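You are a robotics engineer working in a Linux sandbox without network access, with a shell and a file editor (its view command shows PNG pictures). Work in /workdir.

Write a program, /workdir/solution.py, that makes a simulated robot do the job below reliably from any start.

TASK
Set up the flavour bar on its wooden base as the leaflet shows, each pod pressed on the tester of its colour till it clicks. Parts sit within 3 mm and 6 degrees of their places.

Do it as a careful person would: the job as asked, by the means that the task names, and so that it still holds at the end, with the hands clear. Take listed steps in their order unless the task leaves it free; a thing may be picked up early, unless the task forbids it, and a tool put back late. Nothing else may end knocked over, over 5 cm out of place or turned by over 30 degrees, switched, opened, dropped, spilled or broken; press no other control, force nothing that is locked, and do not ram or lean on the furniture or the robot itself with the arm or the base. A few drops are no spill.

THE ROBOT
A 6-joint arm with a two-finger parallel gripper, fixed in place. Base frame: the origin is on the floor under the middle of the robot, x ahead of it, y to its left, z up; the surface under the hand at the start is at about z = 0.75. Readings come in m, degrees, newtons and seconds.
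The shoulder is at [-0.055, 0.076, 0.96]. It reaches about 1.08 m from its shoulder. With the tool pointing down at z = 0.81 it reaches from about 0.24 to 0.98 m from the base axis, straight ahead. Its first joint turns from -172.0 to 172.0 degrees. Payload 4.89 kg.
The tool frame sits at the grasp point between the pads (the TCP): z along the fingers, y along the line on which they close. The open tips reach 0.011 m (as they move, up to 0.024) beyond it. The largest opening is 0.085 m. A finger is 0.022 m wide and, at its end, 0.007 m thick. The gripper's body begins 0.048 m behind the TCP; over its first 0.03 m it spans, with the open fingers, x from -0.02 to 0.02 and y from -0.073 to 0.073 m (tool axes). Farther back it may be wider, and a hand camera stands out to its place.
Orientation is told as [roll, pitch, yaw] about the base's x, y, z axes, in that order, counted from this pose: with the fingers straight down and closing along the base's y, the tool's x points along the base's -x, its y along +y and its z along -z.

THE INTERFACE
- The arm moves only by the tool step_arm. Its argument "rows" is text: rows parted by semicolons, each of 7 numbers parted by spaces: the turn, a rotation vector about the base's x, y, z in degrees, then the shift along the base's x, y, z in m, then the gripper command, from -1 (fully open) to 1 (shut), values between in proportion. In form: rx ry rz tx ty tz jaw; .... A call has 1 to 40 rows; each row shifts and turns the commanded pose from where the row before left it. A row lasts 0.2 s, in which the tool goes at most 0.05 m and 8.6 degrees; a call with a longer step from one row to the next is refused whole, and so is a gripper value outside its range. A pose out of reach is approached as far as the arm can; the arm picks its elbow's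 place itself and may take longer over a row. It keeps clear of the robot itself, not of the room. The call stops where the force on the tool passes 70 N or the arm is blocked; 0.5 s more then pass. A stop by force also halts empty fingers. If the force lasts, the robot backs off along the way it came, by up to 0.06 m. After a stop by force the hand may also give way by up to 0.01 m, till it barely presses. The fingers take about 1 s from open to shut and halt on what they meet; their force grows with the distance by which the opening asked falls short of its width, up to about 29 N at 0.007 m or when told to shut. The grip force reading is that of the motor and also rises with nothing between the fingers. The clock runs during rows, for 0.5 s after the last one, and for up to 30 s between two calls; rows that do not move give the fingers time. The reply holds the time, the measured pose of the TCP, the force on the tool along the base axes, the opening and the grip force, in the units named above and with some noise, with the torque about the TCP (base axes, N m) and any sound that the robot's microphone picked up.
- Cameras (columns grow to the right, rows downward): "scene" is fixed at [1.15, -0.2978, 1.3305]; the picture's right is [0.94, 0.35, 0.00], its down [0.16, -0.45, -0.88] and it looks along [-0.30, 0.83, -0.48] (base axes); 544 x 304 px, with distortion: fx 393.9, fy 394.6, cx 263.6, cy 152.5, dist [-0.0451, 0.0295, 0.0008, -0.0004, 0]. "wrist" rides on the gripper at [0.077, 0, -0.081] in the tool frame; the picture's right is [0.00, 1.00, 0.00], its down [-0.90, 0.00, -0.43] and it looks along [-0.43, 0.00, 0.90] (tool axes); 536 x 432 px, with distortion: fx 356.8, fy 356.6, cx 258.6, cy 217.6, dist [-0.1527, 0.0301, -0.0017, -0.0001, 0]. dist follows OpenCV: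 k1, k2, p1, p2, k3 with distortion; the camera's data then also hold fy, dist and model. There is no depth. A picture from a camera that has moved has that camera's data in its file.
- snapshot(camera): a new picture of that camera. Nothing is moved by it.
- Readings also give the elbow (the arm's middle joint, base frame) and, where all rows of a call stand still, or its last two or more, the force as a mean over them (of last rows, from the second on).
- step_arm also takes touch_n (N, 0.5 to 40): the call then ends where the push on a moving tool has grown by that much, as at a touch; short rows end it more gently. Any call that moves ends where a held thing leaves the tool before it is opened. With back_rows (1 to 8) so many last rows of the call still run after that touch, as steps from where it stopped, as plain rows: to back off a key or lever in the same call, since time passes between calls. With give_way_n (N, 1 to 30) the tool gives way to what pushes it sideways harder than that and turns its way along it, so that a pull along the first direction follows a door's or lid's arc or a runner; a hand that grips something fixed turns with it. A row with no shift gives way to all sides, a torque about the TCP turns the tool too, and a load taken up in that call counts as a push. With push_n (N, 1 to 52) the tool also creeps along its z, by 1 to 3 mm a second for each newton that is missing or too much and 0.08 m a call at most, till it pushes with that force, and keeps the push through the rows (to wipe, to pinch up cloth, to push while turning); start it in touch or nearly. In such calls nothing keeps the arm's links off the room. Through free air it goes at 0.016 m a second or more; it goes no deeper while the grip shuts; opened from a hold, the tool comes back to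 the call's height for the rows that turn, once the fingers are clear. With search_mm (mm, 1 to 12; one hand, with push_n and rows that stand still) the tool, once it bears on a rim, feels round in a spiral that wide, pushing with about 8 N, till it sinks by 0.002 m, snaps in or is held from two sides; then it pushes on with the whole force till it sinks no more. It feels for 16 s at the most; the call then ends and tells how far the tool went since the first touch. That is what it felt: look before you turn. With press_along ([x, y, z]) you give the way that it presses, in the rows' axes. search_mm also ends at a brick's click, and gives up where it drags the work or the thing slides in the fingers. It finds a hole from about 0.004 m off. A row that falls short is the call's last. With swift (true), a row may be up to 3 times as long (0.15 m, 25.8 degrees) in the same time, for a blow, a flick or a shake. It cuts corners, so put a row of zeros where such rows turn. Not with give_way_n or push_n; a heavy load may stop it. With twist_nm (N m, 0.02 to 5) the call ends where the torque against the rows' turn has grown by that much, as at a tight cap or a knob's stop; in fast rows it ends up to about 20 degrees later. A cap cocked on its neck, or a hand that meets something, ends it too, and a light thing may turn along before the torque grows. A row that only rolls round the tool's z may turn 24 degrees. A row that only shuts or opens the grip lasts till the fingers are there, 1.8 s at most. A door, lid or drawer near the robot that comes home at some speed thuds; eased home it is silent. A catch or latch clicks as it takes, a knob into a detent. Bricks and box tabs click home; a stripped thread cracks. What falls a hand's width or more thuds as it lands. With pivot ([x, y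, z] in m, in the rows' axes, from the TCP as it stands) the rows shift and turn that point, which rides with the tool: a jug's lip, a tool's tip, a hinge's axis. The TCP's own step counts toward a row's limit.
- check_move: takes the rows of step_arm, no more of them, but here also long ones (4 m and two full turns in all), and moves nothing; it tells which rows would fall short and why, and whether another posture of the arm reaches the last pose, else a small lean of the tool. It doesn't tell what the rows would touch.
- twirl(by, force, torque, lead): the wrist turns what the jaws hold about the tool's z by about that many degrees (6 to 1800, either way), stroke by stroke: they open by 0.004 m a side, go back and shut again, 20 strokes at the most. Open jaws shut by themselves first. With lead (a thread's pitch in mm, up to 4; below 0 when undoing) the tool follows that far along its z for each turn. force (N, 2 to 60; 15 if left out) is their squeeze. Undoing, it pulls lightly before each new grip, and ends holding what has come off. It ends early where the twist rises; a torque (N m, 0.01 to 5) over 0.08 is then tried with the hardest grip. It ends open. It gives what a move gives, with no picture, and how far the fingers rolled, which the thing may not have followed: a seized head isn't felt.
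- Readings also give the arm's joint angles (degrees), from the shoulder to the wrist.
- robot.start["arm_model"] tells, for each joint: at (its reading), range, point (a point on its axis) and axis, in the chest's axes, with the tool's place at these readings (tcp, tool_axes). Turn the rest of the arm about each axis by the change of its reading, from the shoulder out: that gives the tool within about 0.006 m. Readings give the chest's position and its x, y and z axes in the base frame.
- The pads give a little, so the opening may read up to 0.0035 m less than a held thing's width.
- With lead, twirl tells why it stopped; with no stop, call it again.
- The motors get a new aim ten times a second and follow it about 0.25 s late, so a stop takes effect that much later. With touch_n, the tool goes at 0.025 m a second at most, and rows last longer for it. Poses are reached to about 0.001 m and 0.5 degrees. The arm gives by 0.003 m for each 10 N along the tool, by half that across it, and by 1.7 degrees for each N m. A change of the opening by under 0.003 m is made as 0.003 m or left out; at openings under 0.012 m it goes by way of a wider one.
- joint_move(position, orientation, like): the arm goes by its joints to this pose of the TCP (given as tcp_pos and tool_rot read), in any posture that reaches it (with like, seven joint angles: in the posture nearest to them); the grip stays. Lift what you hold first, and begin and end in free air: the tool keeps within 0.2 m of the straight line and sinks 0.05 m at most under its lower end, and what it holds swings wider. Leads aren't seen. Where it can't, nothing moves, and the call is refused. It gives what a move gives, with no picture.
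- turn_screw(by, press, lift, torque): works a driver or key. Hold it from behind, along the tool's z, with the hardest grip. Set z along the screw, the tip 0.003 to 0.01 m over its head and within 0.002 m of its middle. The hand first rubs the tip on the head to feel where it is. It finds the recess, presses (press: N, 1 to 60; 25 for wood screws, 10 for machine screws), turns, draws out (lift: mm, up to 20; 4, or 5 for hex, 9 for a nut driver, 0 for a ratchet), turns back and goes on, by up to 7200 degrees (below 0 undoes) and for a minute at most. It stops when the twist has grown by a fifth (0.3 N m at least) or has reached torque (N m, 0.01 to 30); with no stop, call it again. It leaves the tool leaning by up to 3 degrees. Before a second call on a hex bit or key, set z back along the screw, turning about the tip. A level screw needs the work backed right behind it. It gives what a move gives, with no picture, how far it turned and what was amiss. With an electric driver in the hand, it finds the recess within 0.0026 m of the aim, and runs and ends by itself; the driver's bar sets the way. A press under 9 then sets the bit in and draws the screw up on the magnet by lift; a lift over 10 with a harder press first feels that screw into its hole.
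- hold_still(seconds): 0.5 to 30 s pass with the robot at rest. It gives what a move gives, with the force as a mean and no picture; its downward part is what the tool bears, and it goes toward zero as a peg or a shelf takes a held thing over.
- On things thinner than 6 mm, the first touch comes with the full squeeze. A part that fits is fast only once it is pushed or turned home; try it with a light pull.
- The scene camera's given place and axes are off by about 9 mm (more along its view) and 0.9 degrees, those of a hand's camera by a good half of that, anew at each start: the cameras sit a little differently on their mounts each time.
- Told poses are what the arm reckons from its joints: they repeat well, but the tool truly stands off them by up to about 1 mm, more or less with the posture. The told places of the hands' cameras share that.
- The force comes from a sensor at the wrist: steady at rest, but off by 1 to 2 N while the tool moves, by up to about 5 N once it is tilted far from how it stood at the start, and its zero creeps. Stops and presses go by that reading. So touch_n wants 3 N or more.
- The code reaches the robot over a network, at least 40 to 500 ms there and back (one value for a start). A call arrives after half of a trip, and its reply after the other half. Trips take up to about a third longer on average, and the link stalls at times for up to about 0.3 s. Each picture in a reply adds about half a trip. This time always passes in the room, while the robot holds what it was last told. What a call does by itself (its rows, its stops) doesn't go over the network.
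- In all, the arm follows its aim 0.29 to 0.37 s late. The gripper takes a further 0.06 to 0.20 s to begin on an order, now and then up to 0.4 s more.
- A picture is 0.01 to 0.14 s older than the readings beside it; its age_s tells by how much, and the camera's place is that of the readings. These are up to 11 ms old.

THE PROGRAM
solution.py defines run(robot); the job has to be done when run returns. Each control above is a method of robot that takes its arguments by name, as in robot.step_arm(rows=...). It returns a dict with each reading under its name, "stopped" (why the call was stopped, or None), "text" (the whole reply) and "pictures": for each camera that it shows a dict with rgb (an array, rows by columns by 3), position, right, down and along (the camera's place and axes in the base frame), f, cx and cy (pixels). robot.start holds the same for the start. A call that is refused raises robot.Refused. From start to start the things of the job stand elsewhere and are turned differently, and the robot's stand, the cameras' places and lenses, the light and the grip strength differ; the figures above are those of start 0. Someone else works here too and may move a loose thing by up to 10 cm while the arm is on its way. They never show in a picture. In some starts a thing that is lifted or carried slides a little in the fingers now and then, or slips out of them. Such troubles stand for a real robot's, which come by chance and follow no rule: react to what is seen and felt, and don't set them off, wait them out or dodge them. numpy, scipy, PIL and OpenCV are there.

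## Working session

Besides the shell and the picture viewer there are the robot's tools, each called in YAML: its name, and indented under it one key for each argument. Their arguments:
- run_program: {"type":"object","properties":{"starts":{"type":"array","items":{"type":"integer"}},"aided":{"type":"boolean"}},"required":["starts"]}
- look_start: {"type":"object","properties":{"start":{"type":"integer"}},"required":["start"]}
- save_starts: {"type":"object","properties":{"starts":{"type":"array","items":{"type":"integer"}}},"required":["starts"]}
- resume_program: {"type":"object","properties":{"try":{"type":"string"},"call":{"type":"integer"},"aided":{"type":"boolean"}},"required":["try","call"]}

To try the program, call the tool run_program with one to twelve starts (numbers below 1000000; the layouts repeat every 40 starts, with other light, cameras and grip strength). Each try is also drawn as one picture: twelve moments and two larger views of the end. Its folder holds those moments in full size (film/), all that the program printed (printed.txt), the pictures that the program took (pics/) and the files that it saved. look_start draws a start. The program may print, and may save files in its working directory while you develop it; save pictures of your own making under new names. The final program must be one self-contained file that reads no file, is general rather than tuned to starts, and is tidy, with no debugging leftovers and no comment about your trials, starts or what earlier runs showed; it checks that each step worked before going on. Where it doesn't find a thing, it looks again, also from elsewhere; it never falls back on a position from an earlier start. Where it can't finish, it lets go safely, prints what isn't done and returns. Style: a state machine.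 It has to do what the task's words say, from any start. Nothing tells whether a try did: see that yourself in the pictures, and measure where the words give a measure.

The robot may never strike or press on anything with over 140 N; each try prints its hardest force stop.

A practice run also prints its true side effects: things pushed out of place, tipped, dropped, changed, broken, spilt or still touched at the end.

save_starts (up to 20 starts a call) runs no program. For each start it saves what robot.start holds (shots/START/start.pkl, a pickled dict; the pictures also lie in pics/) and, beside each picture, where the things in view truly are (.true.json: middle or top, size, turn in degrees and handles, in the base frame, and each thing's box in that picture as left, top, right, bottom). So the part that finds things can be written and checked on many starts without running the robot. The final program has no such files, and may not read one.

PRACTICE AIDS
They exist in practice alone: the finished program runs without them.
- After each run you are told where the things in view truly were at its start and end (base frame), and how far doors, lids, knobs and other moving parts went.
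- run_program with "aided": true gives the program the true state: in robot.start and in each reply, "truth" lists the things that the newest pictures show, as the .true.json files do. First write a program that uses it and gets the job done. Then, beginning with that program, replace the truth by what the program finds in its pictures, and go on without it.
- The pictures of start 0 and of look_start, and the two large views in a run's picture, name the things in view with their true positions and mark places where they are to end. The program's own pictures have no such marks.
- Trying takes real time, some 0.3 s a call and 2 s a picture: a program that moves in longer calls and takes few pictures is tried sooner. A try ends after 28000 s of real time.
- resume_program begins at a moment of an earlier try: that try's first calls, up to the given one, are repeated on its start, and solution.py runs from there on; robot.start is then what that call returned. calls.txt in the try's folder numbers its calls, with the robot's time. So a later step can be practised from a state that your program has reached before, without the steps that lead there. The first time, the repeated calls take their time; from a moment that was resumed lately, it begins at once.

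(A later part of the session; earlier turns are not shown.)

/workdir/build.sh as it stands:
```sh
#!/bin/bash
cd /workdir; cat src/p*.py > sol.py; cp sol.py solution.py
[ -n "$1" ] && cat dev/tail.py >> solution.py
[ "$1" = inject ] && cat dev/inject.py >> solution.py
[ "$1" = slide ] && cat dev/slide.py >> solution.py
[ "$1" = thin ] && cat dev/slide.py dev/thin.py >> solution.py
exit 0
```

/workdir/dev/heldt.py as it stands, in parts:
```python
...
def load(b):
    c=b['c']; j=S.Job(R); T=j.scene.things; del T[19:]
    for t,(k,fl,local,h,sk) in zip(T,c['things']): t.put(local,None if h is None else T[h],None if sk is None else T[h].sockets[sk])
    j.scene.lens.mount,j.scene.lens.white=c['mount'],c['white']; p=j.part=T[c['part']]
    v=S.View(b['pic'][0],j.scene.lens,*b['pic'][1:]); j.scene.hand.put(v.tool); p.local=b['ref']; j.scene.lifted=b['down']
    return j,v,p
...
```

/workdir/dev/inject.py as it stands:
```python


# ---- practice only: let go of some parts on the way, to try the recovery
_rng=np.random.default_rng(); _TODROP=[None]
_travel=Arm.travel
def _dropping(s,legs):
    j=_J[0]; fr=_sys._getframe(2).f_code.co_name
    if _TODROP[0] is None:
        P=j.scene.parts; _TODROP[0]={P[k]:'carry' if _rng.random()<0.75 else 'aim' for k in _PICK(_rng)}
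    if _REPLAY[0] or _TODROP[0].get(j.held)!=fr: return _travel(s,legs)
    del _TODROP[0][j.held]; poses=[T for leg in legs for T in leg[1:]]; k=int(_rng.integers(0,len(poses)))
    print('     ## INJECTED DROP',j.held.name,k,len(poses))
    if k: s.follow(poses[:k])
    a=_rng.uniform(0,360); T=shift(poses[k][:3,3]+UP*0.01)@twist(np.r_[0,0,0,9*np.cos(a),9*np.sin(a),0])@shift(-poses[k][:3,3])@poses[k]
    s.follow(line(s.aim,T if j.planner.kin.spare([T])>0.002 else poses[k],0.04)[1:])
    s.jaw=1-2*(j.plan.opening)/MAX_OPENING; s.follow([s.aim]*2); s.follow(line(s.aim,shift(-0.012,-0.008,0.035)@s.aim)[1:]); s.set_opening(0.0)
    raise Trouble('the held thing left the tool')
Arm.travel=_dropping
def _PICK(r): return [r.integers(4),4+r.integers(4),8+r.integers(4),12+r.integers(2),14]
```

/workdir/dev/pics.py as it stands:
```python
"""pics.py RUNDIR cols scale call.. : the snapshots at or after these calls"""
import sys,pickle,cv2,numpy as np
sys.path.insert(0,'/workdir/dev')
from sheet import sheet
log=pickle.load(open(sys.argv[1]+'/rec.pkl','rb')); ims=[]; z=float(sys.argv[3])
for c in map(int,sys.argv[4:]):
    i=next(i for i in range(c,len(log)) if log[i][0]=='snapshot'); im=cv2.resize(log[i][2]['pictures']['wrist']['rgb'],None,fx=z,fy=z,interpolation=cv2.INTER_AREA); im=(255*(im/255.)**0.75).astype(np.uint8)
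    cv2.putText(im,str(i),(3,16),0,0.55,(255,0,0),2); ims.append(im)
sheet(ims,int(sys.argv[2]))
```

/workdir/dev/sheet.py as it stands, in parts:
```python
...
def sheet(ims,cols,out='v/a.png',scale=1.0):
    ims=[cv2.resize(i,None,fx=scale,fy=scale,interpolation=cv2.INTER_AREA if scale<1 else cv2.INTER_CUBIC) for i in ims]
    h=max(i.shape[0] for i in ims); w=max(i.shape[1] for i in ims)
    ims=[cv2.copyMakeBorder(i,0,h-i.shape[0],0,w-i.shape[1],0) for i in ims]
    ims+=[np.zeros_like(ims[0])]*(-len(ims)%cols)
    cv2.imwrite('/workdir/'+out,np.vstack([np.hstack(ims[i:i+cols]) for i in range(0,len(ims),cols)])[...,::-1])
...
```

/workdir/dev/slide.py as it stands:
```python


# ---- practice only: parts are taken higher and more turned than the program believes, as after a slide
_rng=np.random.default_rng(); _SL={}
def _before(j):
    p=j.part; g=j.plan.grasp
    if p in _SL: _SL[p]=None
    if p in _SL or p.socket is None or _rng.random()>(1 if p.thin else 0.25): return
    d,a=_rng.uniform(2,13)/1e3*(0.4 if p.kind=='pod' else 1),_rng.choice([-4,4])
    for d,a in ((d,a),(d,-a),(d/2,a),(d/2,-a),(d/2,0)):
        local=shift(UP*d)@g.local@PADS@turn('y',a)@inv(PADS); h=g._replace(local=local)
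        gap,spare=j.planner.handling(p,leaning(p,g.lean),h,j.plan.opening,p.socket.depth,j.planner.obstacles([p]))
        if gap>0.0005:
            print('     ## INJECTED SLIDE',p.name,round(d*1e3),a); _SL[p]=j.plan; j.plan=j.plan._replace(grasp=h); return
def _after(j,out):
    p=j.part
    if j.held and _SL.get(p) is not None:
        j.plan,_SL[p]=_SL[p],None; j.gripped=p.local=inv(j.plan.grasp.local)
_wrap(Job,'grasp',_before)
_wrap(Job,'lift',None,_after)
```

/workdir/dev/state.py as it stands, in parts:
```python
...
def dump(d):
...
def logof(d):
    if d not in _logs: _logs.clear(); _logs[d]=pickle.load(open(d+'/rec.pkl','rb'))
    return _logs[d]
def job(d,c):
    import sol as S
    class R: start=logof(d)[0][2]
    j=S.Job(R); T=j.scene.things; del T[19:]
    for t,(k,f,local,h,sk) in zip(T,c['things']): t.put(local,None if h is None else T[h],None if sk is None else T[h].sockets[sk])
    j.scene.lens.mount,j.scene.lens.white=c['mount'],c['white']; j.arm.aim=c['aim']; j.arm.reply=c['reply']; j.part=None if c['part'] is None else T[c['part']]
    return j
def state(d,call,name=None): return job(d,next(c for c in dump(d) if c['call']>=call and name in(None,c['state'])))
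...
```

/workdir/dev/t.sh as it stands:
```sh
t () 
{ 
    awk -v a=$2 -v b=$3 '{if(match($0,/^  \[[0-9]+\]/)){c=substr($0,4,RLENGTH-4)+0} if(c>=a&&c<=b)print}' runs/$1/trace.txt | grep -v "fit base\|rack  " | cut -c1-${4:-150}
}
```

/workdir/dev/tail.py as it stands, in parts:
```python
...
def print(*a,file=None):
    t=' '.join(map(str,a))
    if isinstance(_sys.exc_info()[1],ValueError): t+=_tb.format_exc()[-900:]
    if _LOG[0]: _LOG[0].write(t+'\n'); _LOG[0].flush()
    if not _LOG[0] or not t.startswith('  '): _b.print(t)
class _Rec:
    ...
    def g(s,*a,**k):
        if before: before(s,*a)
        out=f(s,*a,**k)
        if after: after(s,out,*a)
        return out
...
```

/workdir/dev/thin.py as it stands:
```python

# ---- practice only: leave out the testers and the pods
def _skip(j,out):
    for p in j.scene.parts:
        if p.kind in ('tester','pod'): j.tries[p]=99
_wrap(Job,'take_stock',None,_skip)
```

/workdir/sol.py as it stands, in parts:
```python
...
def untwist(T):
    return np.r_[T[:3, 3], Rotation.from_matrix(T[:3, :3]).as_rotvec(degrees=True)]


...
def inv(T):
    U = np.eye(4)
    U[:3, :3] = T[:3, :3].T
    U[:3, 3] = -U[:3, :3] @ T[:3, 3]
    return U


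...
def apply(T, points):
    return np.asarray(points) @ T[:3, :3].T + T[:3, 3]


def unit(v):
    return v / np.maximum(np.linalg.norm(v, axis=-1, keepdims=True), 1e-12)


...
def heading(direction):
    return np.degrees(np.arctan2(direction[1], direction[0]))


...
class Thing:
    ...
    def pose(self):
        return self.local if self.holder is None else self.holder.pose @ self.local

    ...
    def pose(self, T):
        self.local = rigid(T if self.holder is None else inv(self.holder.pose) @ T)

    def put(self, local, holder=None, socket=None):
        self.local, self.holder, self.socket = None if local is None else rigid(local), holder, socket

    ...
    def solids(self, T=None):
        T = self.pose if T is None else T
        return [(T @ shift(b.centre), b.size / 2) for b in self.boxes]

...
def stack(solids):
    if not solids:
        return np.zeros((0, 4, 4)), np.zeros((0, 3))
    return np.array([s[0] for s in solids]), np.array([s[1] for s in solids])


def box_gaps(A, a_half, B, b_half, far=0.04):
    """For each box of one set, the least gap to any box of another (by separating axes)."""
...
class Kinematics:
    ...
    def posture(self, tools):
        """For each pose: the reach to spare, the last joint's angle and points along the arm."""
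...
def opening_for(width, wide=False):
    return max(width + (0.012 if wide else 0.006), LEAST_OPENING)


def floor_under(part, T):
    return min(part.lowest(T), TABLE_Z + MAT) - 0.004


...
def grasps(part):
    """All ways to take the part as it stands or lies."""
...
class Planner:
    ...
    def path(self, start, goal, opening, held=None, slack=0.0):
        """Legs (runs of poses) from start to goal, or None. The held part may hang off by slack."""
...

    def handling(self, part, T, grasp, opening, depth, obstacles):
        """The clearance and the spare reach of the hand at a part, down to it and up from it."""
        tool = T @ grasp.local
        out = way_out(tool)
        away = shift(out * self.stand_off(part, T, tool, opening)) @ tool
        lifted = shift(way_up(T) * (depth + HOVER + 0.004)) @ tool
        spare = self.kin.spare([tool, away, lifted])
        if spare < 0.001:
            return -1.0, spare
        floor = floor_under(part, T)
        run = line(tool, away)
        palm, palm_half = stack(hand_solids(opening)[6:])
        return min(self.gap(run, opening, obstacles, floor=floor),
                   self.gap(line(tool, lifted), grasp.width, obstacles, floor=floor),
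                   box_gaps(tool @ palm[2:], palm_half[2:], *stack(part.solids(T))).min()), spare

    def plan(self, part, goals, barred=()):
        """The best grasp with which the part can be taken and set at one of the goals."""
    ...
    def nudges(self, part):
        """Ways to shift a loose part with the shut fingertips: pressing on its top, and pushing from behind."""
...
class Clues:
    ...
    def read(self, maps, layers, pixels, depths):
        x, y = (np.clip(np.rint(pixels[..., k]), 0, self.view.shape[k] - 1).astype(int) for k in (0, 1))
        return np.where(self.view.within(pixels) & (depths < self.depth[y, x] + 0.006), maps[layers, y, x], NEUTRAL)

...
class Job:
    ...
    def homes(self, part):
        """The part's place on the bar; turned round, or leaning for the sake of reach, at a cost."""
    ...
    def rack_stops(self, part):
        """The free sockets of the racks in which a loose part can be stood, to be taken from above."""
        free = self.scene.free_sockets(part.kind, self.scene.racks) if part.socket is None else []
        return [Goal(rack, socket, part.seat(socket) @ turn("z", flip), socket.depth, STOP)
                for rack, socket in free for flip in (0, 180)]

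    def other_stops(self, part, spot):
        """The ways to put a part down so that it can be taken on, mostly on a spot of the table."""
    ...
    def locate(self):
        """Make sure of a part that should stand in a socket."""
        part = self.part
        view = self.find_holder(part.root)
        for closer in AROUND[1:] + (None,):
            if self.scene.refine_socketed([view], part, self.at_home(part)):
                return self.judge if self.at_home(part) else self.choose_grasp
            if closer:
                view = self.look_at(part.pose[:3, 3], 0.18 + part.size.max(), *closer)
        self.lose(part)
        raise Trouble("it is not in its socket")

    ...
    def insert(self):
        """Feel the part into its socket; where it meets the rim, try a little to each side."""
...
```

View /workdir/v/a.png

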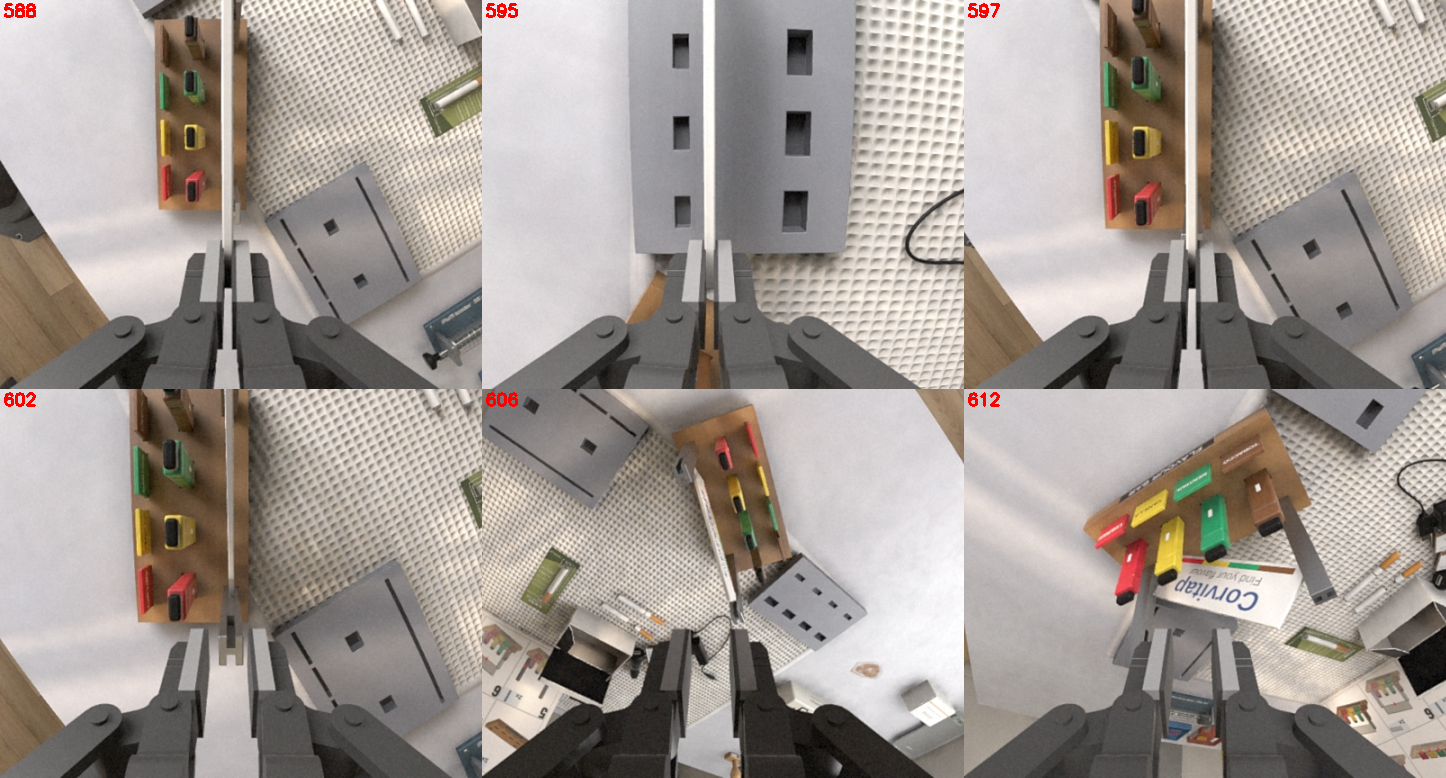

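```bash
cd /workdir && export OMP_NUM_THREADS=1 && . dev/t.sh; t 026_start1 362 380 | head -20;  t 026_start27 445 458 | head; t 026_start5 449 462 | head; cat dev/sheet.py | head -20; cat > /tmp/three.py <<'E'
import sys,pickle,cv2,numpy as np
sys.path.insert(0,'/workdir/dev')
from sheet import sheet
ims=[]
for d,cs in (('026_start1',(368,370)),('026_start27',(451,453)),('026_start5',(455,457))):
    log=pickle.load(open('runs/'+d+'/rec.pkl','rb'))
    for c in cs:
        i=next(i for i in range(c,len(log)) if log[i][0]=='snapshot'); im=cv2.resize(log[i][2]['pictures']['wrist']['rgb'],None,fx=.9,fy=.9,interpolation=cv2.INTER_AREA); im=(255*(im/255.)**0.75).astype(np.uint8)
        cv2.putText(im,d+' '+str(i),(3,16),0,0.55,(255,0,0),2); ims.append(im)
sheet([ims[k] for k in (0,2,4,1,3,5)],3)
E
python3 /tmp/three.py
```

```text
  [362] SEARCH vanilla pod
       seek tobacco pod True [588.5 396.  757.9] up [-0. 10. -0.] None
       seek vanilla pod True [697.  331.2 781.6] up [ -0. -10.  -0.] None
       seek cherry pod True [537.1 432.4 757.1] up [ -0. -10.   0.] None
  [368] INSPECT vanilla pod
       measure vanilla pod 2 views 0.75/1.02 [697.  330.4 781.8] up [  0. -10.   0.]
       measure vanilla pod 3 views 0.76/1.09 [696.9 330.5 782. ] up [  0. -10.   0.]
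  [374] CHOOSE_GRASP vanilla pod
  [374] CHOOSE_STOP vanilla pod
  [376] NUDGE vanilla pod
vanilla pod: there is no room to take it
  [376] RECOVER vanilla pod
  [377] INSPECT tobacco pod
       measure tobacco pod 2 views 0.24/0.37 [601.  421.5 769. ] up [ -0.   0. -10.]
       measure tobacco pod 3 views 0.48/0.27 [593.  429.4 758.1] up [  0. -10.   0.]
       seek tobacco pod True [531.7 366.7 756.7] up [-0.  10.   0.1] None
       measure tobacco pod 3 views 0.62/1.05 [531.7 366.7 756.7] up [-0.  10.   0.1]
  [445] SEARCH menthol pod
       seek menthol pod True [729.4 535.8 791.8] up [ 1.5  5.5 -8.2] None
  [451] INSPECT menthol pod
       measure menthol pod 2 views 0.85/1.18 [729.3 534.4 794.4] up [-0.1  5.4 -8.4]
  [455] CHOOSE_GRASP menthol pod
  [455] CHOOSE_STOP menthol pod
  [457] NUDGE menthol pod
menthol pod: there is no room to take it
  [457] RECOVER menthol pod
  [458] SEARCH menthol pod
  [449] SEARCH post
       seek post True [730.2 342.1 821.4] up [ 5.9 -0.4  8.1] None
  [455] INSPECT post
       measure post 2 views 0.76/1.38 [729.3 346.1 820.5] up [ 5.9 -1.8  7.9]
       measure post 3 views 0.75/1.38 [729.4 346.3 820.2] up [ 5.9 -1.8  7.9]
  [461] CHOOSE_GRASP post
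  [461] CHOOSE_STOP post
import sys,pickle,cv2,numpy as np
def sheet(ims,cols,out='v/a.png',scale=1.0):
    ims=[cv2.resize(i,None,fx=scale,fy=scale,interpolation=cv2.INTER_AREA if scale<1 else cv2.INTER_CUBIC) for i in ims]
    h=max(i.shape[0] for i in ims); w=max(i.shape[1] for i in ims)
    ims=[cv2.copyMakeBorder(i,0,h-i.shape[0],0,w-i.shape[1],0) for i in ims]
    ims+=[np.zeros_like(ims[0])]*(-len(ims)%cols)
    cv2.imwrite('/workdir/'+out,np.vstack([np.hstack(ims[i:i+cols]) for i in range(0,len(ims),cols)])[...,::-1])
if __name__=='__main__':
    d=sys.argv[1]; cols=int(sys.argv[2]); ims=[]
    for n in sys.argv[3:]:
        im=list(pickle.load(open(f'{d}/{n}.pkl','rb'))['pictures'].values())[0]['rgb'].copy(); cv2.putText(im,n,(5,20),0,0.7,(255,255,0),2); ims.append(im)
    sheet(ims,cols)
```

View /workdir/v/a.png

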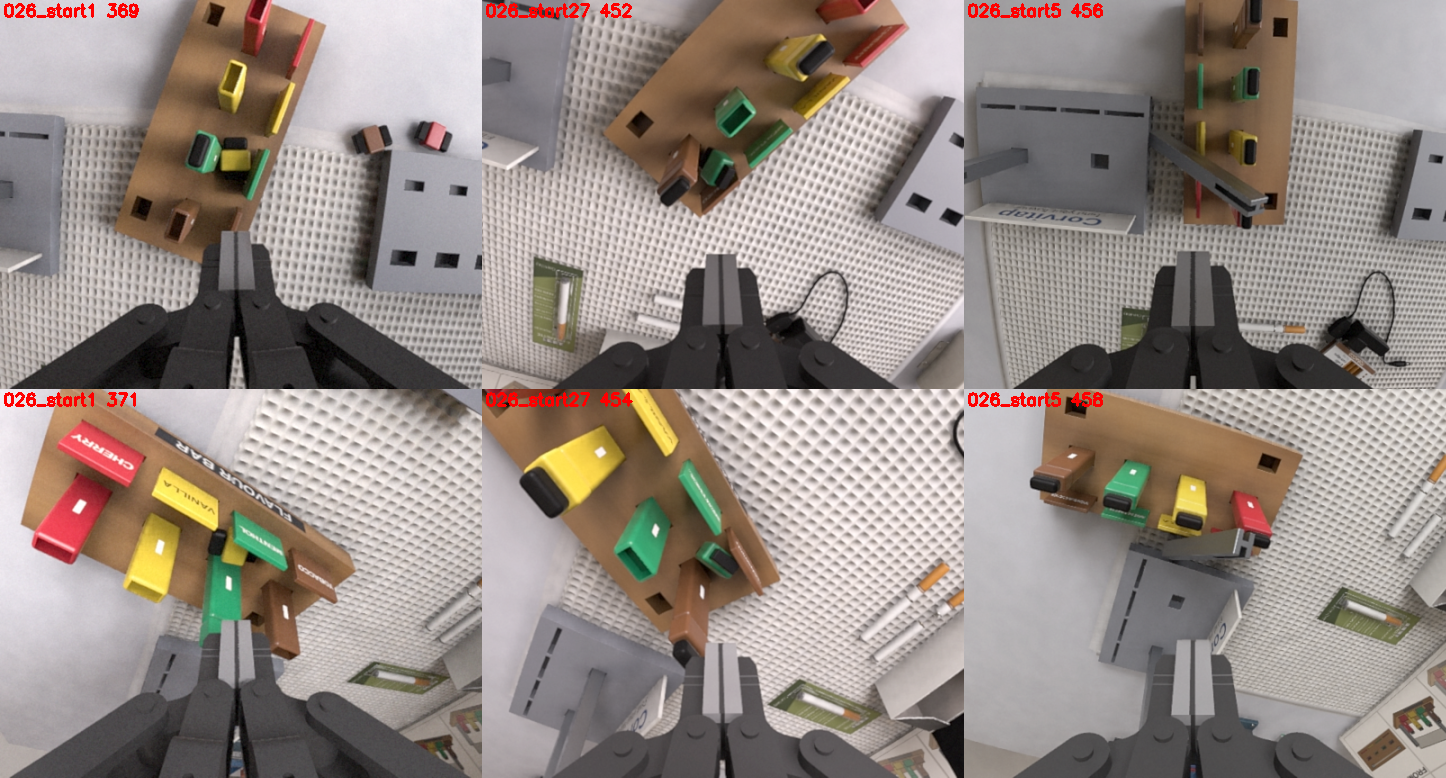

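```bash
cd /workdir && export OMP_NUM_THREADS=1; ./build.sh; cat > /tmp/np.py <<'E'
import sys; sys.path[:0]=['/workdir','/workdir/dev']
from state import *
import sol as S, time
np.set_printoptions(suppress=True,precision=1,linewidth=200)
def show(j,tag):
    p=j.part; t=time.time(); pl=j.planner.plan(p,j.homes(p)+j.rack_stops(p))
    spot=j.scene.base.pose[:3,3]*(1,1,0); spot=spot-0.24*S.unit(spot)+S.UP*S.TABLE_Z
    p2=j.planner.plan(p,j.other_stops(p,spot))
    print(tag,'direct',pl and round(pl.cost,1),'stop',p2 and round(p2.cost,1),'nudges',[len(w) for w in j.planner.nudges(p)],'%.0fs'%(time.time()-t))
for d,c in (('runs/026_start1',374),('runs/026_start27',455),('runs/026_start5',461)):
    j=state(d,c,'choose_grasp'); p=j.part; print(d,p.name,p.pose[:3,3]*1e3)
    near=sorted((t for t in j.scene.things if t.known and t is not p and t.kind!='hand'),key=lambda t:S.box_gaps(*S.stack(p.solids()),*S.stack(t.solids())).min())
    print([(t.name,round(1e3*S.box_gaps(*S.stack(p.solids()),*S.stack(t.solids())).min(),1)) for t in near[:7]])
    obstacles=j.planner.obstacles([p]); G=S.grasps(p); tools=np.array([p.pose@g.local for g in G])
    gaps=np.array([j.planner.gaps([T],S.opening_for(g.width),obstacles,floor=S.floor_under(p,p.pose))[0] for T,g in zip(tools,G)])
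    sp,roll,_,_=j.planner.kin.posture(tools); print(len(G),'free',(gaps>0.001).sum(),'and reach',((gaps>0.001)&(sp>0.001)).sum())
    H=[j.planner.handling(p,p.pose,g,S.opening_for(g.width),0,obstacles)[0] for g,a,b in zip(G,gaps,sp) if a>0.001 and b>0.001]
    print('handling',np.sort(H)[::-1][:8]*1e3)
    show(j,'as is')
    for t in [t for t in near if t.kind=='plate'][:2]:
        t.put(None); show(j,'without '+t.name)
E
python3 /tmp/np.py
```

```text
runs/026_start1 vanilla pod [696.9 330.5 782. ]
[('base', np.float64(-0.4)), ('menthol tester', np.float64(0.5)), ('menthol plate', np.float64(1.0)), ('vanilla plate', np.float64(14.8)), ('vanilla tester', np.float64(19.9)), ('tobacco plate', np.float64(23.0)), ('tobacco tester', np.float64(25.9))]
536 free 0 and reach 0
handling []
as is direct None stop None nudges [] 4s
without menthol plate direct None stop None nudges [] 6s
without vanilla plate direct None stop 13.9 nudges [] 5s
runs/026_start27 menthol pod [729.3 534.4 794.4]
[('tobacco plate', np.float64(-2.1)), ('base', np.float64(0.2)), ('tobacco tester', np.float64(2.7)), ('menthol plate', np.float64(7.7)), ('menthol tester', np.float64(21.2)), ('tobacco pod', np.float64(29.3)), ('tester rack', np.float64(40.0))]
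140 free 0 and reach 0
handling []
as is direct None stop None nudges [] 3s
without tobacco plate direct None stop 36.9 nudges [] 4s
without menthol plate direct None stop 34.6 nudges [] 4s
runs/026_start5 post [729.4 346.3 820.2]
[('vanilla plate', np.float64(-2.2)), ('plate rack', np.float64(-1.2)), ('cherry pod', np.float64(-1.2)), ('base', np.float64(5.5)), ('cherry plate', np.float64(7.2)), ('cherry tester', np.float64(8.2)), ('vanilla pod', np.float64(10.8))]
180 free 0 and reach 0
handling []
as is direct None stop None nudges [] 2s
without vanilla plate direct None stop None nudges [] 2s
without cherry plate direct None stop None nudges [1] 2s
```

```bash
cd /workdir && export OMP_NUM_THREADS=1 && . dev/t.sh; t 026_start27 816 925 | grep -v "fit header" | head -70; t 026_start11 683 740 | grep -v "fit header\|fit [a-z]* \(pod\|plate\|tester\)" | head -40
```

```text
  [816] INSPECT header
       measure header 2 views 0.95/1.52 [726.9 409.3 767. ] up [ 0.3 -9.2  4. ]
       measure header 3 views 0.92/1.48 [727.1 409.2 766.7] up [ 0.3 -9.2  3.9]
  [822] CHOOSE_GRASP header
       plan cost 10.7 w60 open72 tilt 26/90 lean 0.0 at [-12.2 -22.2   0. ] goal base flip
  [822] APPROACH header
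  [825] GRASP header
       feel 5.0 True left 4.8  F [-1.0, -0.3, 2.2]
       grip 60.0
  [829] LIFT header
  [831] CARRY header
       discover base False 
  [835] AIM header
       fit post           0.00 n0 [-0. -0.  0.  0. -0.  0.]
       fit post           0.00 n0 [-0. -0.  0.  0. -0.  0.]
       fit post           0.89 n38 [ 0.2 -0.  -0.2  0.3  0.1  0.3]
       fit post           0.00 n0 [ 0. -0.  0. -0. -0.  0.]
       fit post           0.00 n0 [ 0. -0.  0. -0. -0.  0.]
       fit post           0.89 n38 [ 0.2 -0.  -0.2  0.3  0.1  0.2]
  [839] INSERT header
       feel 4.0 True left 46.9 short 40.9 of 40.0 F [-6.2, -1.8, 2.9]
       feel 4.0 True left 46.7 short 40.7 of 40.0 F [-6.3, -2.0, 3.0]
       feel 4.0 True left 46.8 short 40.7 of 40.0 F [-6.1, -1.7, 2.6]
       feel 4.0 True left 46.8 short 40.8 of 40.0 F [-5.7, -1.9, 3.2]
       feel 4.0 True left 47.1 short 41.1 of 40.0 F [-5.9, -2.0, 3.3]
       feel 4.0 True left 44.2 short 38.2 of 40.0 F [-6.1, -1.5, 3.6]
       feel 4.0 True left 47.1 short 41.1 of 40.0 F [-6.2, -1.8, 2.7]
       feel 4.0 True left 46.3 short 40.3 of 40.0 F [-5.5, -1.6, 4.2]
       feel 4.0 True left 46.8 short 40.8 of 40.0 F [-5.8, -2.1, 2.9]
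       feel 4.0 True left 46.3 short 40.3 of 40.0 F [-6.2, -1.7, 3.4]
       feel 4.0 True left 47.1 short 41.1 of 40.0 F [-6.0, -2.1, 3.0]
header: it does not go in
  [872] RECOVER header
  [873] CARRY header
       discover base False 
  [877] AIM header
       fit post           0.00 n0 [-0. -0.  0.  0.  0.  0.]
       fit post           0.00 n0 [-0. -0.  0.  0.  0.  0.]
       fit post           0.93 n38 [ 0.2  0.  -0.2  0.2  0.   0.2]
       fit post           0.00 n0 [0. 0. 0. 0. 0. 0.]
       fit post           0.00 n0 [0. 0. 0. 0. 0. 0.]
       fit post           0.83 n38 [ 0.2  0.  -0.2  0.2  0.   0.2]
  [881] INSERT header
       feel 4.0 True left 46.6 short 40.6 of 40.0 F [-5.9, -1.8, 4.2]
       feel 4.0 True left 46.9 short 40.9 of 40.0 F [-6.1, -1.6, 3.9]
       feel 4.0 True left 47.2 short 41.2 of 40.0 F [-5.8, -1.6, 3.0]
       feel 4.0 True left 47.2 short 41.2 of 40.0 F [-6.1, -1.6, 3.7]
       feel 4.0 True left 46.9 short 40.9 of 40.0 F [-6.1, -1.0, 2.9]
       feel 4.0 True left 44.0 short 38.0 of 40.0 F [-6.4, -1.4, 1.9]
       feel 4.0 True left 46.9 short 40.9 of 40.0 F [-6.3, -1.6, 3.0]
       feel 4.0 True left 47.2 short 41.2 of 40.0 F [-5.8, -1.5, 3.3]
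       feel 4.0 True left 47.1 short 41.1 of 40.0 F [-5.7, -1.9, 3.9]
       feel 4.0 True left 4.2 short -2.0 of 40.0 F [-6.4, -1.6, 3.5]
  [910] RELEASE header
  [912] CHECK header
  [913] LOCATE header
header: it is not in its socket
  [919] RECOVER header
  [920] SEARCH header
       seek header True [695.4 400.9 754.5] up [  0.2 -10.   -0. ] None
  [683] INSPECT header
       measure header 2 views 0.96/1.50 [772.5 352.3 773.8] up [-1.8 -9.7 -1.7]
       measure header 3 views 0.88/1.42 [772.5 352.2 773.7] up [-1.7 -9.7 -1.6]
  [689] CHOOSE_GRASP header
       plan cost 9.8 w60 open72 tilt 10/87 lean 0.0 at [ 12.2 -22.2   0. ] goal base 
  [689] APPROACH header
  [692] GRASP header
       feel 5.0 False left 1.3  F [0.6, 0.2, -0.4]
       grip 60.1
  [695] LIFT header
  [697] CARRY header
       discover base False 
  [701] AIM header
header: the base is no longer where it was
  [703] RECOVER header
  [704] CARRY header
       discover base False 
  [708] AIM header
       fit post           0.00 n0 [ 0.  0. -0. -0. -0.  0.]
       fit post           0.00 n0 [ 0.  0. -0. -0. -0.  0.]
       fit post           0.00 n0 [ 0. -0. -0. -0. -0.  0.]
       fit post           0.00 n0 [ 0. -0. -0. -0. -0.  0.]
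  [710] INSERT header
       feel 4.0 False left 0.7 short -0.4 of 16.0 F [6.6, 3.0, 5.5]
  [712] RELEASE header
  [714] CHECK header
  [715] JUDGE header
  [715] REVIEW 
       discover base True [622.5 346.1 775.5]
       fit post           0.70 n42 [ 0.1  0.1 -2.7 -0.3  0.5 -0.1]
       fit post           0.67 n43 [ 0.1 -0.  -0.1 -1.5  3.1  0.1]
       fit post           0.85 n55 [-0.2  0.   0.3  0.2 -0.2 -0.1]
  [721] REVIEW 
  [721] RETIRE 
Not done: tobacco pod
calls 723 pics 224 cpu 606 clock 1902.3
```

```bash
cd /workdir && export OMP_NUM_THREADS=1 && cat > /tmp/hd.py <<'E'
import sys; sys.path[:0]=['/workdir','/workdir/dev']
from state import *
import sol as S
np.set_printoptions(suppress=True,precision=1,linewidth=200)
import glob,re
for d in sorted(glob.glob('runs/02[0-6]_*')):
    if not os.path.exists(d+'/trace.txt'): continue
    t=open(d+'/trace.txt').read()
    for m in re.finditer(r'plan cost [\d.]+ w60 .*goal (.*)\n\s+\[(\d+)\]',t):
        rest=t[m.end():]; seq=re.findall(r'^  \[\d+\] ([A-Z_]+)|^header: (.*)$',rest,re.M)[:14]
        print(d,m[2],m[0].split('\n')[0][10:60],m[1],' '.join(a[:4] or '<'+b+'>' for a,b in seq))
for d,c in (('runs/026_start27',839),('runs/026_start27',881),('runs/026_start11',710),('runs/026_start12',591)):
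    j=state(d,c,'insert'); log=logof(d); p=j.part
    for i in range(c-1,c-12,-1):
        t=log[i][2].get('truth'); t=t['things'] if isinstance(t,dict) else t
        h=[x for x in t or [] if 'header' in x['name']]
        if log[i][0]=='snapshot' and h: print(d,i,{k:v for k,v in h[0].items() if k!='box'}); break
    print('   believed',p.pose[:3,3]*1e3,'yaw',round(S.heading(p.pose[:3,0]),2),'up',p.pose[2,:3]*100,'base yaw',round(S.heading(j.scene.base.pose[:3,0]),2))
E
python3 /tmp/hd.py
```

```text
runs/020_start16 425 10.0 w60 open66 tilt 22/87 lean 0.0 at [-10.9 -21. base  GRAS CARR <stopped in row 24: the held thing left the tool; the commanded pose is now the measured one> RECO SEAR INSP CHOO CHOO NUDG SEAR INSP CHOO CHOO APPR
runs/020_start16 469 14.8 w60 open72 tilt 36/55 lean 0.0 at [ 83.5 -22. plate rack  GRAS CARR AIM <the plate rack is no longer where it was> RECO CARR <stopped in row 9: the held thing left the tool; the commanded pose is now the measured one> RECO SEAR INSP CHOO APPR GRAS CARR
runs/020_start16 500 12.7 w60 open66 tilt 10/87 lean 0.0 at [-0.7 22.2  base flip GRAS CARR AIM LAY RELE INSP CHOO APPR GRAS CARR AIM LAY RELE INSP
runs/020_start16 518 12.7 w60 open66 tilt 11/87 lean 0.0 at [-0.7 22.2  base flip GRAS CARR AIM LAY RELE INSP CHOO APPR GRAS CARR AIM INSE RELE CHEC
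runs/020_start16 536 12.6 w60 open66 tilt 9/87 lean 0.0 at [11.2 20.9   base flip GRAS CARR AIM INSE RELE CHEC JUDG REVI LOCA JUDG PRES CHEC JUDG REVI
runs/020_start8 553 37.5 w60 open72 tilt 27/27 lean 0.0 at [-15.7 -21. None  GRAS <the fingers did not close on it> RECO SEAR INSP CHOO APPR GRAS <the fingers did not close on it> RECO INSP CHOO APPR <it is no longer where it was>
runs/024_start21 252 34.0 w60 open72 tilt 0/0 lean 0.0 at [ 0. 20.  0.] None  GRAS LIFT CARR AIM LAY RELE INSP CHOO CHOO APPR GRAS LIFT CARR AIM
runs/024_start21 272 34.0 w60 open72 tilt 0/0 lean 0.0 at [ 0. 20.  0.] None  GRAS LIFT CARR AIM LAY RELE INSP CHOO CHOO APPR GRAS LIFT CARR AIM
runs/024_start21 293 34.0 w60 open72 tilt 0/0 lean 0.0 at [ 0. 20.  0.] None  GRAS LIFT CARR AIM LAY RELE INSP CHOO CHOO APPR GRAS LIFT CARR AIM
runs/024_start21 314 34.0 w60 open72 tilt 0/0 lean 0.0 at [ 0. 20.  0.] None  GRAS LIFT CARR AIM LAY RELE INSP CHOO CHOO APPR GRAS LIFT CARR AIM
runs/024_start21 335 34.0 w60 open72 tilt 0/0 lean 0.0 at [ 0. 20.  0.] None  GRAS LIFT CARR AIM LAY RELE INSP CHOO CHOO APPR GRAS LIFT CARR AIM
runs/024_start21 355 34.0 w60 open72 tilt 0/0 lean 0.0 at [ 0. 20.  0.] None  GRAS LIFT CARR AIM LAY RELE INSP CHOO CHOO APPR GRAS LIFT CARR AIM
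runs/024_start21 376 34.0 w60 open72 tilt 0/0 lean 0.0 at [ 0. 20.  0.] None  GRAS LIFT CARR AIM LAY RELE INSP CHOO CHOO APPR GRAS LIFT CARR AIM
runs/024_start21 396 34.0 w60 open72 tilt 0/0 lean 0.0 at [ 0. 20.  0.] None  GRAS LIFT CARR AIM LAY RELE INSP CHOO CHOO APPR GRAS LIFT CARR AIM
runs/024_start21 416 34.0 w60 open72 tilt 1/1 lean 0.0 at [ 0. 20.  0.] None  GRAS LIFT CARR AIM LAY RELE INSP CHOO CHOO APPR GRAS LIFT CARR AIM
runs/024_start21 437 34.0 w60 open72 tilt 0/0 lean 0.0 at [ 0. 20.  0.] None  GRAS LIFT CARR AIM LAY RELE INSP CHOO CHOO APPR GRAS LIFT CARR AIM
runs/024_start21 457 34.0 w60 open72 tilt 0/0 lean 0.0 at [ 0. 20.  0.] None  GRAS LIFT CARR AIM LAY RELE INSP CHOO CHOO APPR GRAS LIFT CARR AIM
runs/024_start21 478 34.0 w60 open72 tilt 0/0 lean 0.0 at [ 0. 20.  0.] None  GRAS LIFT CARR AIM LAY RELE INSP CHOO CHOO APPR GRAS LIFT CARR AIM
runs/024_start21 498 34.0 w60 open72 tilt 0/0 lean 0.0 at [ 0. 20.  0.] None  GRAS LIFT CARR AIM LAY RELE REVI LOCA JUDG REVI RETI
runs/024_start36 449 17.8 w60 open72 tilt 34/55 lean 0.0 at [-3.5 22.9  plate rack  GRAS LIFT CARR AIM INSE RELE INSP CHOO APPR GRAS LIFT CARR AIM SQUA
runs/026_start11 689 9.8 w60 open72 tilt 10/87 lean 0.0 at [ 12.2 -22.2 base  GRAS LIFT CARR AIM <the base is no longer where it was> RECO CARR AIM INSE RELE CHEC JUDG REVI REVI
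runs/026_start12 575 8.3 w60 open72 tilt 5/90 lean 0.0 at [ 0.2 20.9  0 base  GRAS LIFT CARR AIM INSE RELE CHEC JUDG REVI LOCA JUDG REVI RETI
runs/026_start27 822 10.7 w60 open72 tilt 26/90 lean 0.0 at [-12.2 -22. base flip GRAS LIFT CARR AIM INSE <it does not go in> RECO CARR AIM INSE RELE CHEC LOCA <it is not in its socket>
runs/026_start27 972 10.9 w60 open66 tilt 14/90 lean 0.0 at [ -0.7 -22. base flip GRAS LIFT CARR AIM INSE <it does not go in> RECO CARR AIM INSE RELE CHEC LOCA <it is not in its socket>
runs/026_start38 655 12.2 w60 open66 tilt 27/87 lean 0.0 at [-57.4 -20. base  GRAS <the fingers did not close on it> RECO SEAR INSP CHOO CHOO APPR GRAS <the fingers did not close on it> RECO SEAR INSP CHOO
runs/026_start38 678 24.0 w60 open66 tilt 35/20 lean 0.0 at [-1.  22.6  None  GRAS <the fingers did not close on it> RECO SEAR INSP CHOO CHOO NUDG SEAR INSP CHOO CHOO NUDG SEAR
runs/026_start38 774 23.3 w60 open66 tilt 15/15 lean 0.0 at [79.3 22.2  None  GRAS LIFT CARR AIM LAY RELE INSP CHOO APPR GRAS LIFT CARR AIM INSE
runs/026_start38 794 14.7 w60 open66 tilt 6/87 lean 0.0 at [57.4 20.9   base flip GRAS LIFT CARR AIM INSE <it does not go in> RECO CARR AIM INSE RELE CHEC LOCA <it is not in its socket>
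runs/026_start44 687 13.8 w60 open66 tilt 10/87 lean 0.0 at [45.2 21.7  base flip <it is no longer where it was> RECO SEAR INSP <it is not where it was seen> RECO SEAR INSP <it is not where it was seen> RECO SEAR INSP <it is not where it was seen> RECO
runs/026_start27 838 {'name': 'header board', 'centre': [0.683, 0.45, 0.953], 'size': [0.17, 0.004, 0.06], 'yaw': -163.0, 'tilt': 2, 'foot_top_z': [0.92, 0.986]}
   believed [681.4 453.1 953.2] yaw 16.81 up [  1.4   0.  100. ] base yaw -163.42
runs/026_start27 880 {'name': 'header board', 'centre': [0.683, 0.45, 0.952], 'size': [0.17, 0.004, 0.06], 'yaw': -162.0, 'tilt': 2, 'foot_top_z': [0.919, 0.985]}
   believed [681.2 452.3 952.4] yaw 15.6 up [  1.6  -0.2 100. ] base yaw -164.01
runs/026_start11 709 {'name': 'header board', 'centre': [0.59, 0.372, 0.951], 'size': [0.17, 0.004, 0.06], 'yaw': 48.0, 'tilt': 2, 'foot_top_z': [0.919, 0.983]}
   believed [590.3 372.4 951.7] yaw 47.79 up [ 1.7 -5.4 99.8] base yaw 47.54
runs/026_start12 590 {'name': 'header board', 'centre': [0.614, 0.39, 0.952], 'size': [0.17, 0.004, 0.06], 'yaw': -153.0, 'tilt': 2, 'foot_top_z': [0.92, 0.984]}
   believed [613.5 389.9 951.1] yaw -152.12 up [ -2.2   0.2 100. ] base yaw -153.27
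```

```bash
cd /workdir && export OMP_NUM_THREADS=1 && cat > /tmp/hd.py <<'E'
import sys; sys.path[:0]=['/workdir','/workdir/dev']
from state import *
import sol as S
np.set_printoptions(suppress=True,precision=1,linewidth=200)
def tr(log,c):
    for i in range(c-1,c-12,-1):
        t=log[i][2].get('truth'); t=t['things'] if isinstance(t,dict) else t
        h=[x for x in t or [] if 'header' in x['name']]
        if log[i][0]=='snapshot' and h: return h[0]
for d,c0 in (('runs/026_start27',822),('runs/026_start27',972),('runs/026_start38',794),('runs/026_start11',689),('runs/026_start12',575)):
    log=logof(d); print(d,c0)
    for name in ('grasp','insert'):
        c=next(x for x in dump(d) if x['call']>=c0 and x['state']==name); j=job(d,c); p=j.part; h=tr(log,c['call'])
        e=S.apply(S.inv(p.pose),h['centre'])*1e3
        print('  ',name,c['call'],'true-believed in part',e,'yaw',h['yaw'],round(S.heading(p.pose[:3,0]),1),'tilt',h['tilt'],h['foot_top_z'],'up',p.pose[2,:3]*100,'local',S.untwist(S.inv(p.local))*(1e3,1e3,1e3,1,1,1) if name=='insert' else '')
E
python3 /tmp/hd.py; . dev/t.sh; t 026_start27 972 995 | cut -c1-110 | head -50; python3 dev/pics.py runs/026_start27 3 0.9 824 832 838 974 982 988
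```

```text
runs/026_start27 822
   grasp 825 true-believed in part [-0.3  0.3 -0.5] yaw -154.0 26.7 tilt 67 [0.749, 0.783] up [  3.6 -91.3  40.6] local 
   insert 839 true-believed in part [ 0.6 -3.4 -0.3] yaw -163.0 16.8 tilt 2 [0.92, 0.986] up [  1.4   0.  100. ] local [ -10.6  -22.4    0.    16.1 -119.  -119. ]
runs/026_start27 972
   grasp 975 true-believed in part [ 0.3 -0.4 -1. ] yaw -165.0 14.9 tilt 89 [0.75, 0.757] up [   1.7 -100.     1.5] local 
   insert 988 true-believed in part [ 0.5 -0.7 -0.2] yaw -161.0 16.7 tilt 1 [0.921, 0.985] up [  1.3   0.2 100. ] local [   1.   -18.4    0.1   17.9 -117.9 -117.9]
runs/026_start38 794
   grasp 797 true-believed in part [-0.4 -1.8 -1.3] yaw 26.0 -154.7 tilt 90 [0.75, 0.754] up [  2.9 100.   -0.3] local 
   insert 810 true-believed in part [-2.   0.1 -1.1] yaw 22.0 -156.6 tilt 3 [0.922, 0.984] up [ 0.4  5.  99.9] local [56.3 15.3  0.3 89.9  4.   3.9]
runs/026_start11 689
   grasp 692 true-believed in part [ 0.  -0.2 -1.1] yaw 17.0 16.8 tilt 98 [0.753, 0.794] up [-17.4 -97.3 -15.1] local 
   insert 710 true-believed in part [-0.5  0.  -0.7] yaw 48.0 47.8 tilt 2 [0.919, 0.983] up [ 1.7 -5.4 99.8] local [ 14.3 -15.4  -0.3  15.5 119.4 119.3]
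runs/026_start12 575
   grasp 578 true-believed in part [ 1.2  1.  -0.6] yaw -56.0 -55.3 tilt 90 [0.771, 0.775] up [ -0.3 100.    2.4] local 
   insert 591 true-believed in part [-0.5  0.1  0.9] yaw -153.0 -152.1 tilt 2 [0.92, 0.984] up [ -2.2   0.2 100. ] local [  -0.9   18.7    0.    -4.1  125.3 -125.3]
  [972] CHOOSE_GRASP header
       plan cost 10.9 w60 open66 tilt 14/90 lean 0.0 at [ -0.7 -22.2   0. ] goal base flip
  [972] APPROACH header
       fit header         1.00 n63 [ 0.1  0.  -0.3 -0.  -0.1 -0. ]
       fit header         0.91 n345 [ 0.1 -0.  -0.2  0.4 -0.  -0. ]
  [975] GRASP header
       feel 5.0 True left 3.0  F [-0.3, 0.4, 1.9]
       grip 60.0
  [979] LIFT header
  [981] CARRY header
       fit header         0.62 n48 [-0.3 -0.1  0.   0.  -0.1  0. ]
       fit header         0.83 n47 [-0.1  0.   0.1 -0.  -1.  -0. ]
       fit header         0.86 n45 [ 0.  -0.1 -1.9  0.  -2.5  0. ]
       fit header         0.78 n45 [-2.5 -0.1 -2.7  0.   2.8 -0. ]
       discover base False 
  [985] AIM header
       feel 4.0 False left 0.7 short 50.8 of 40.0 F [-6.2, -1.2, 1.6]
       fit header         0.81 n47 [ 0.4  0.  -0.  -0.   0.1 -0. ]
       fit header         0.82 n47 [ 0.2  0.1 -0.6 -0.   1.3 -0. ]
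       fit header         0.80 n47 [ 0.   0.1 -1.2 -0.  -0.6 -0. ]
       fit header         0.82 n45 [ 0.5 -0.  -0.3  0.   0.1 -0. ]
       fit post           0.00 n0 [ 0.  0.  0.  0.  0. -0.]
       fit post           0.00 n0 [ 0.  0.  0.  0.  0. -0.]
       fit post           0.72 n37 [ 0.1  0.  -0.3 -0.  -0.   0.4]
  [988] INSERT header
       feel 4.0 True left 46.1 short 40.1 of 40.0 F [-6.5, -2.0, 4.0]
       feel 4.0 True left 46.4 short 40.4 of 40.0 F [-6.2, -2.2, 3.2]
       feel 4.0 True left 46.3 short 40.3 of 40.0 F [-6.3, -2.3, 3.0]
       feel 4.0 True left 46.6 short 40.6 of 40.0 F [-5.7, -1.9, 2.0]
       feel 4.0 True left 46.6 short 40.6 of 40.0 F [-6.0, -1.9, 3.3]
       feel 4.0 True left 46.6 short 40.6 of 40.0 F [-6.4, -2.1, 2.4]
       feel 4.0 True left 44.8 short 38.8 of 40.0 F [-5.7, -1.8, 1.7]
       feel 4.0 True left 46.7 short 40.7 of 40.0 F [-5.7, -2.3, 3.2]
       feel 4.0 True left 46.0 short 40.0 of 40.0 F [-6.1, -2.0, 3.8]
       feel 4.0 True left 46.3 short 40.3 of 40.0 F [-5.8, -2.4, 3.6]
       feel 4.0 True left 46.6 short 40.6 of 40.0 F [-5.7, -2.1, 2.0]
header: it does not go in
```

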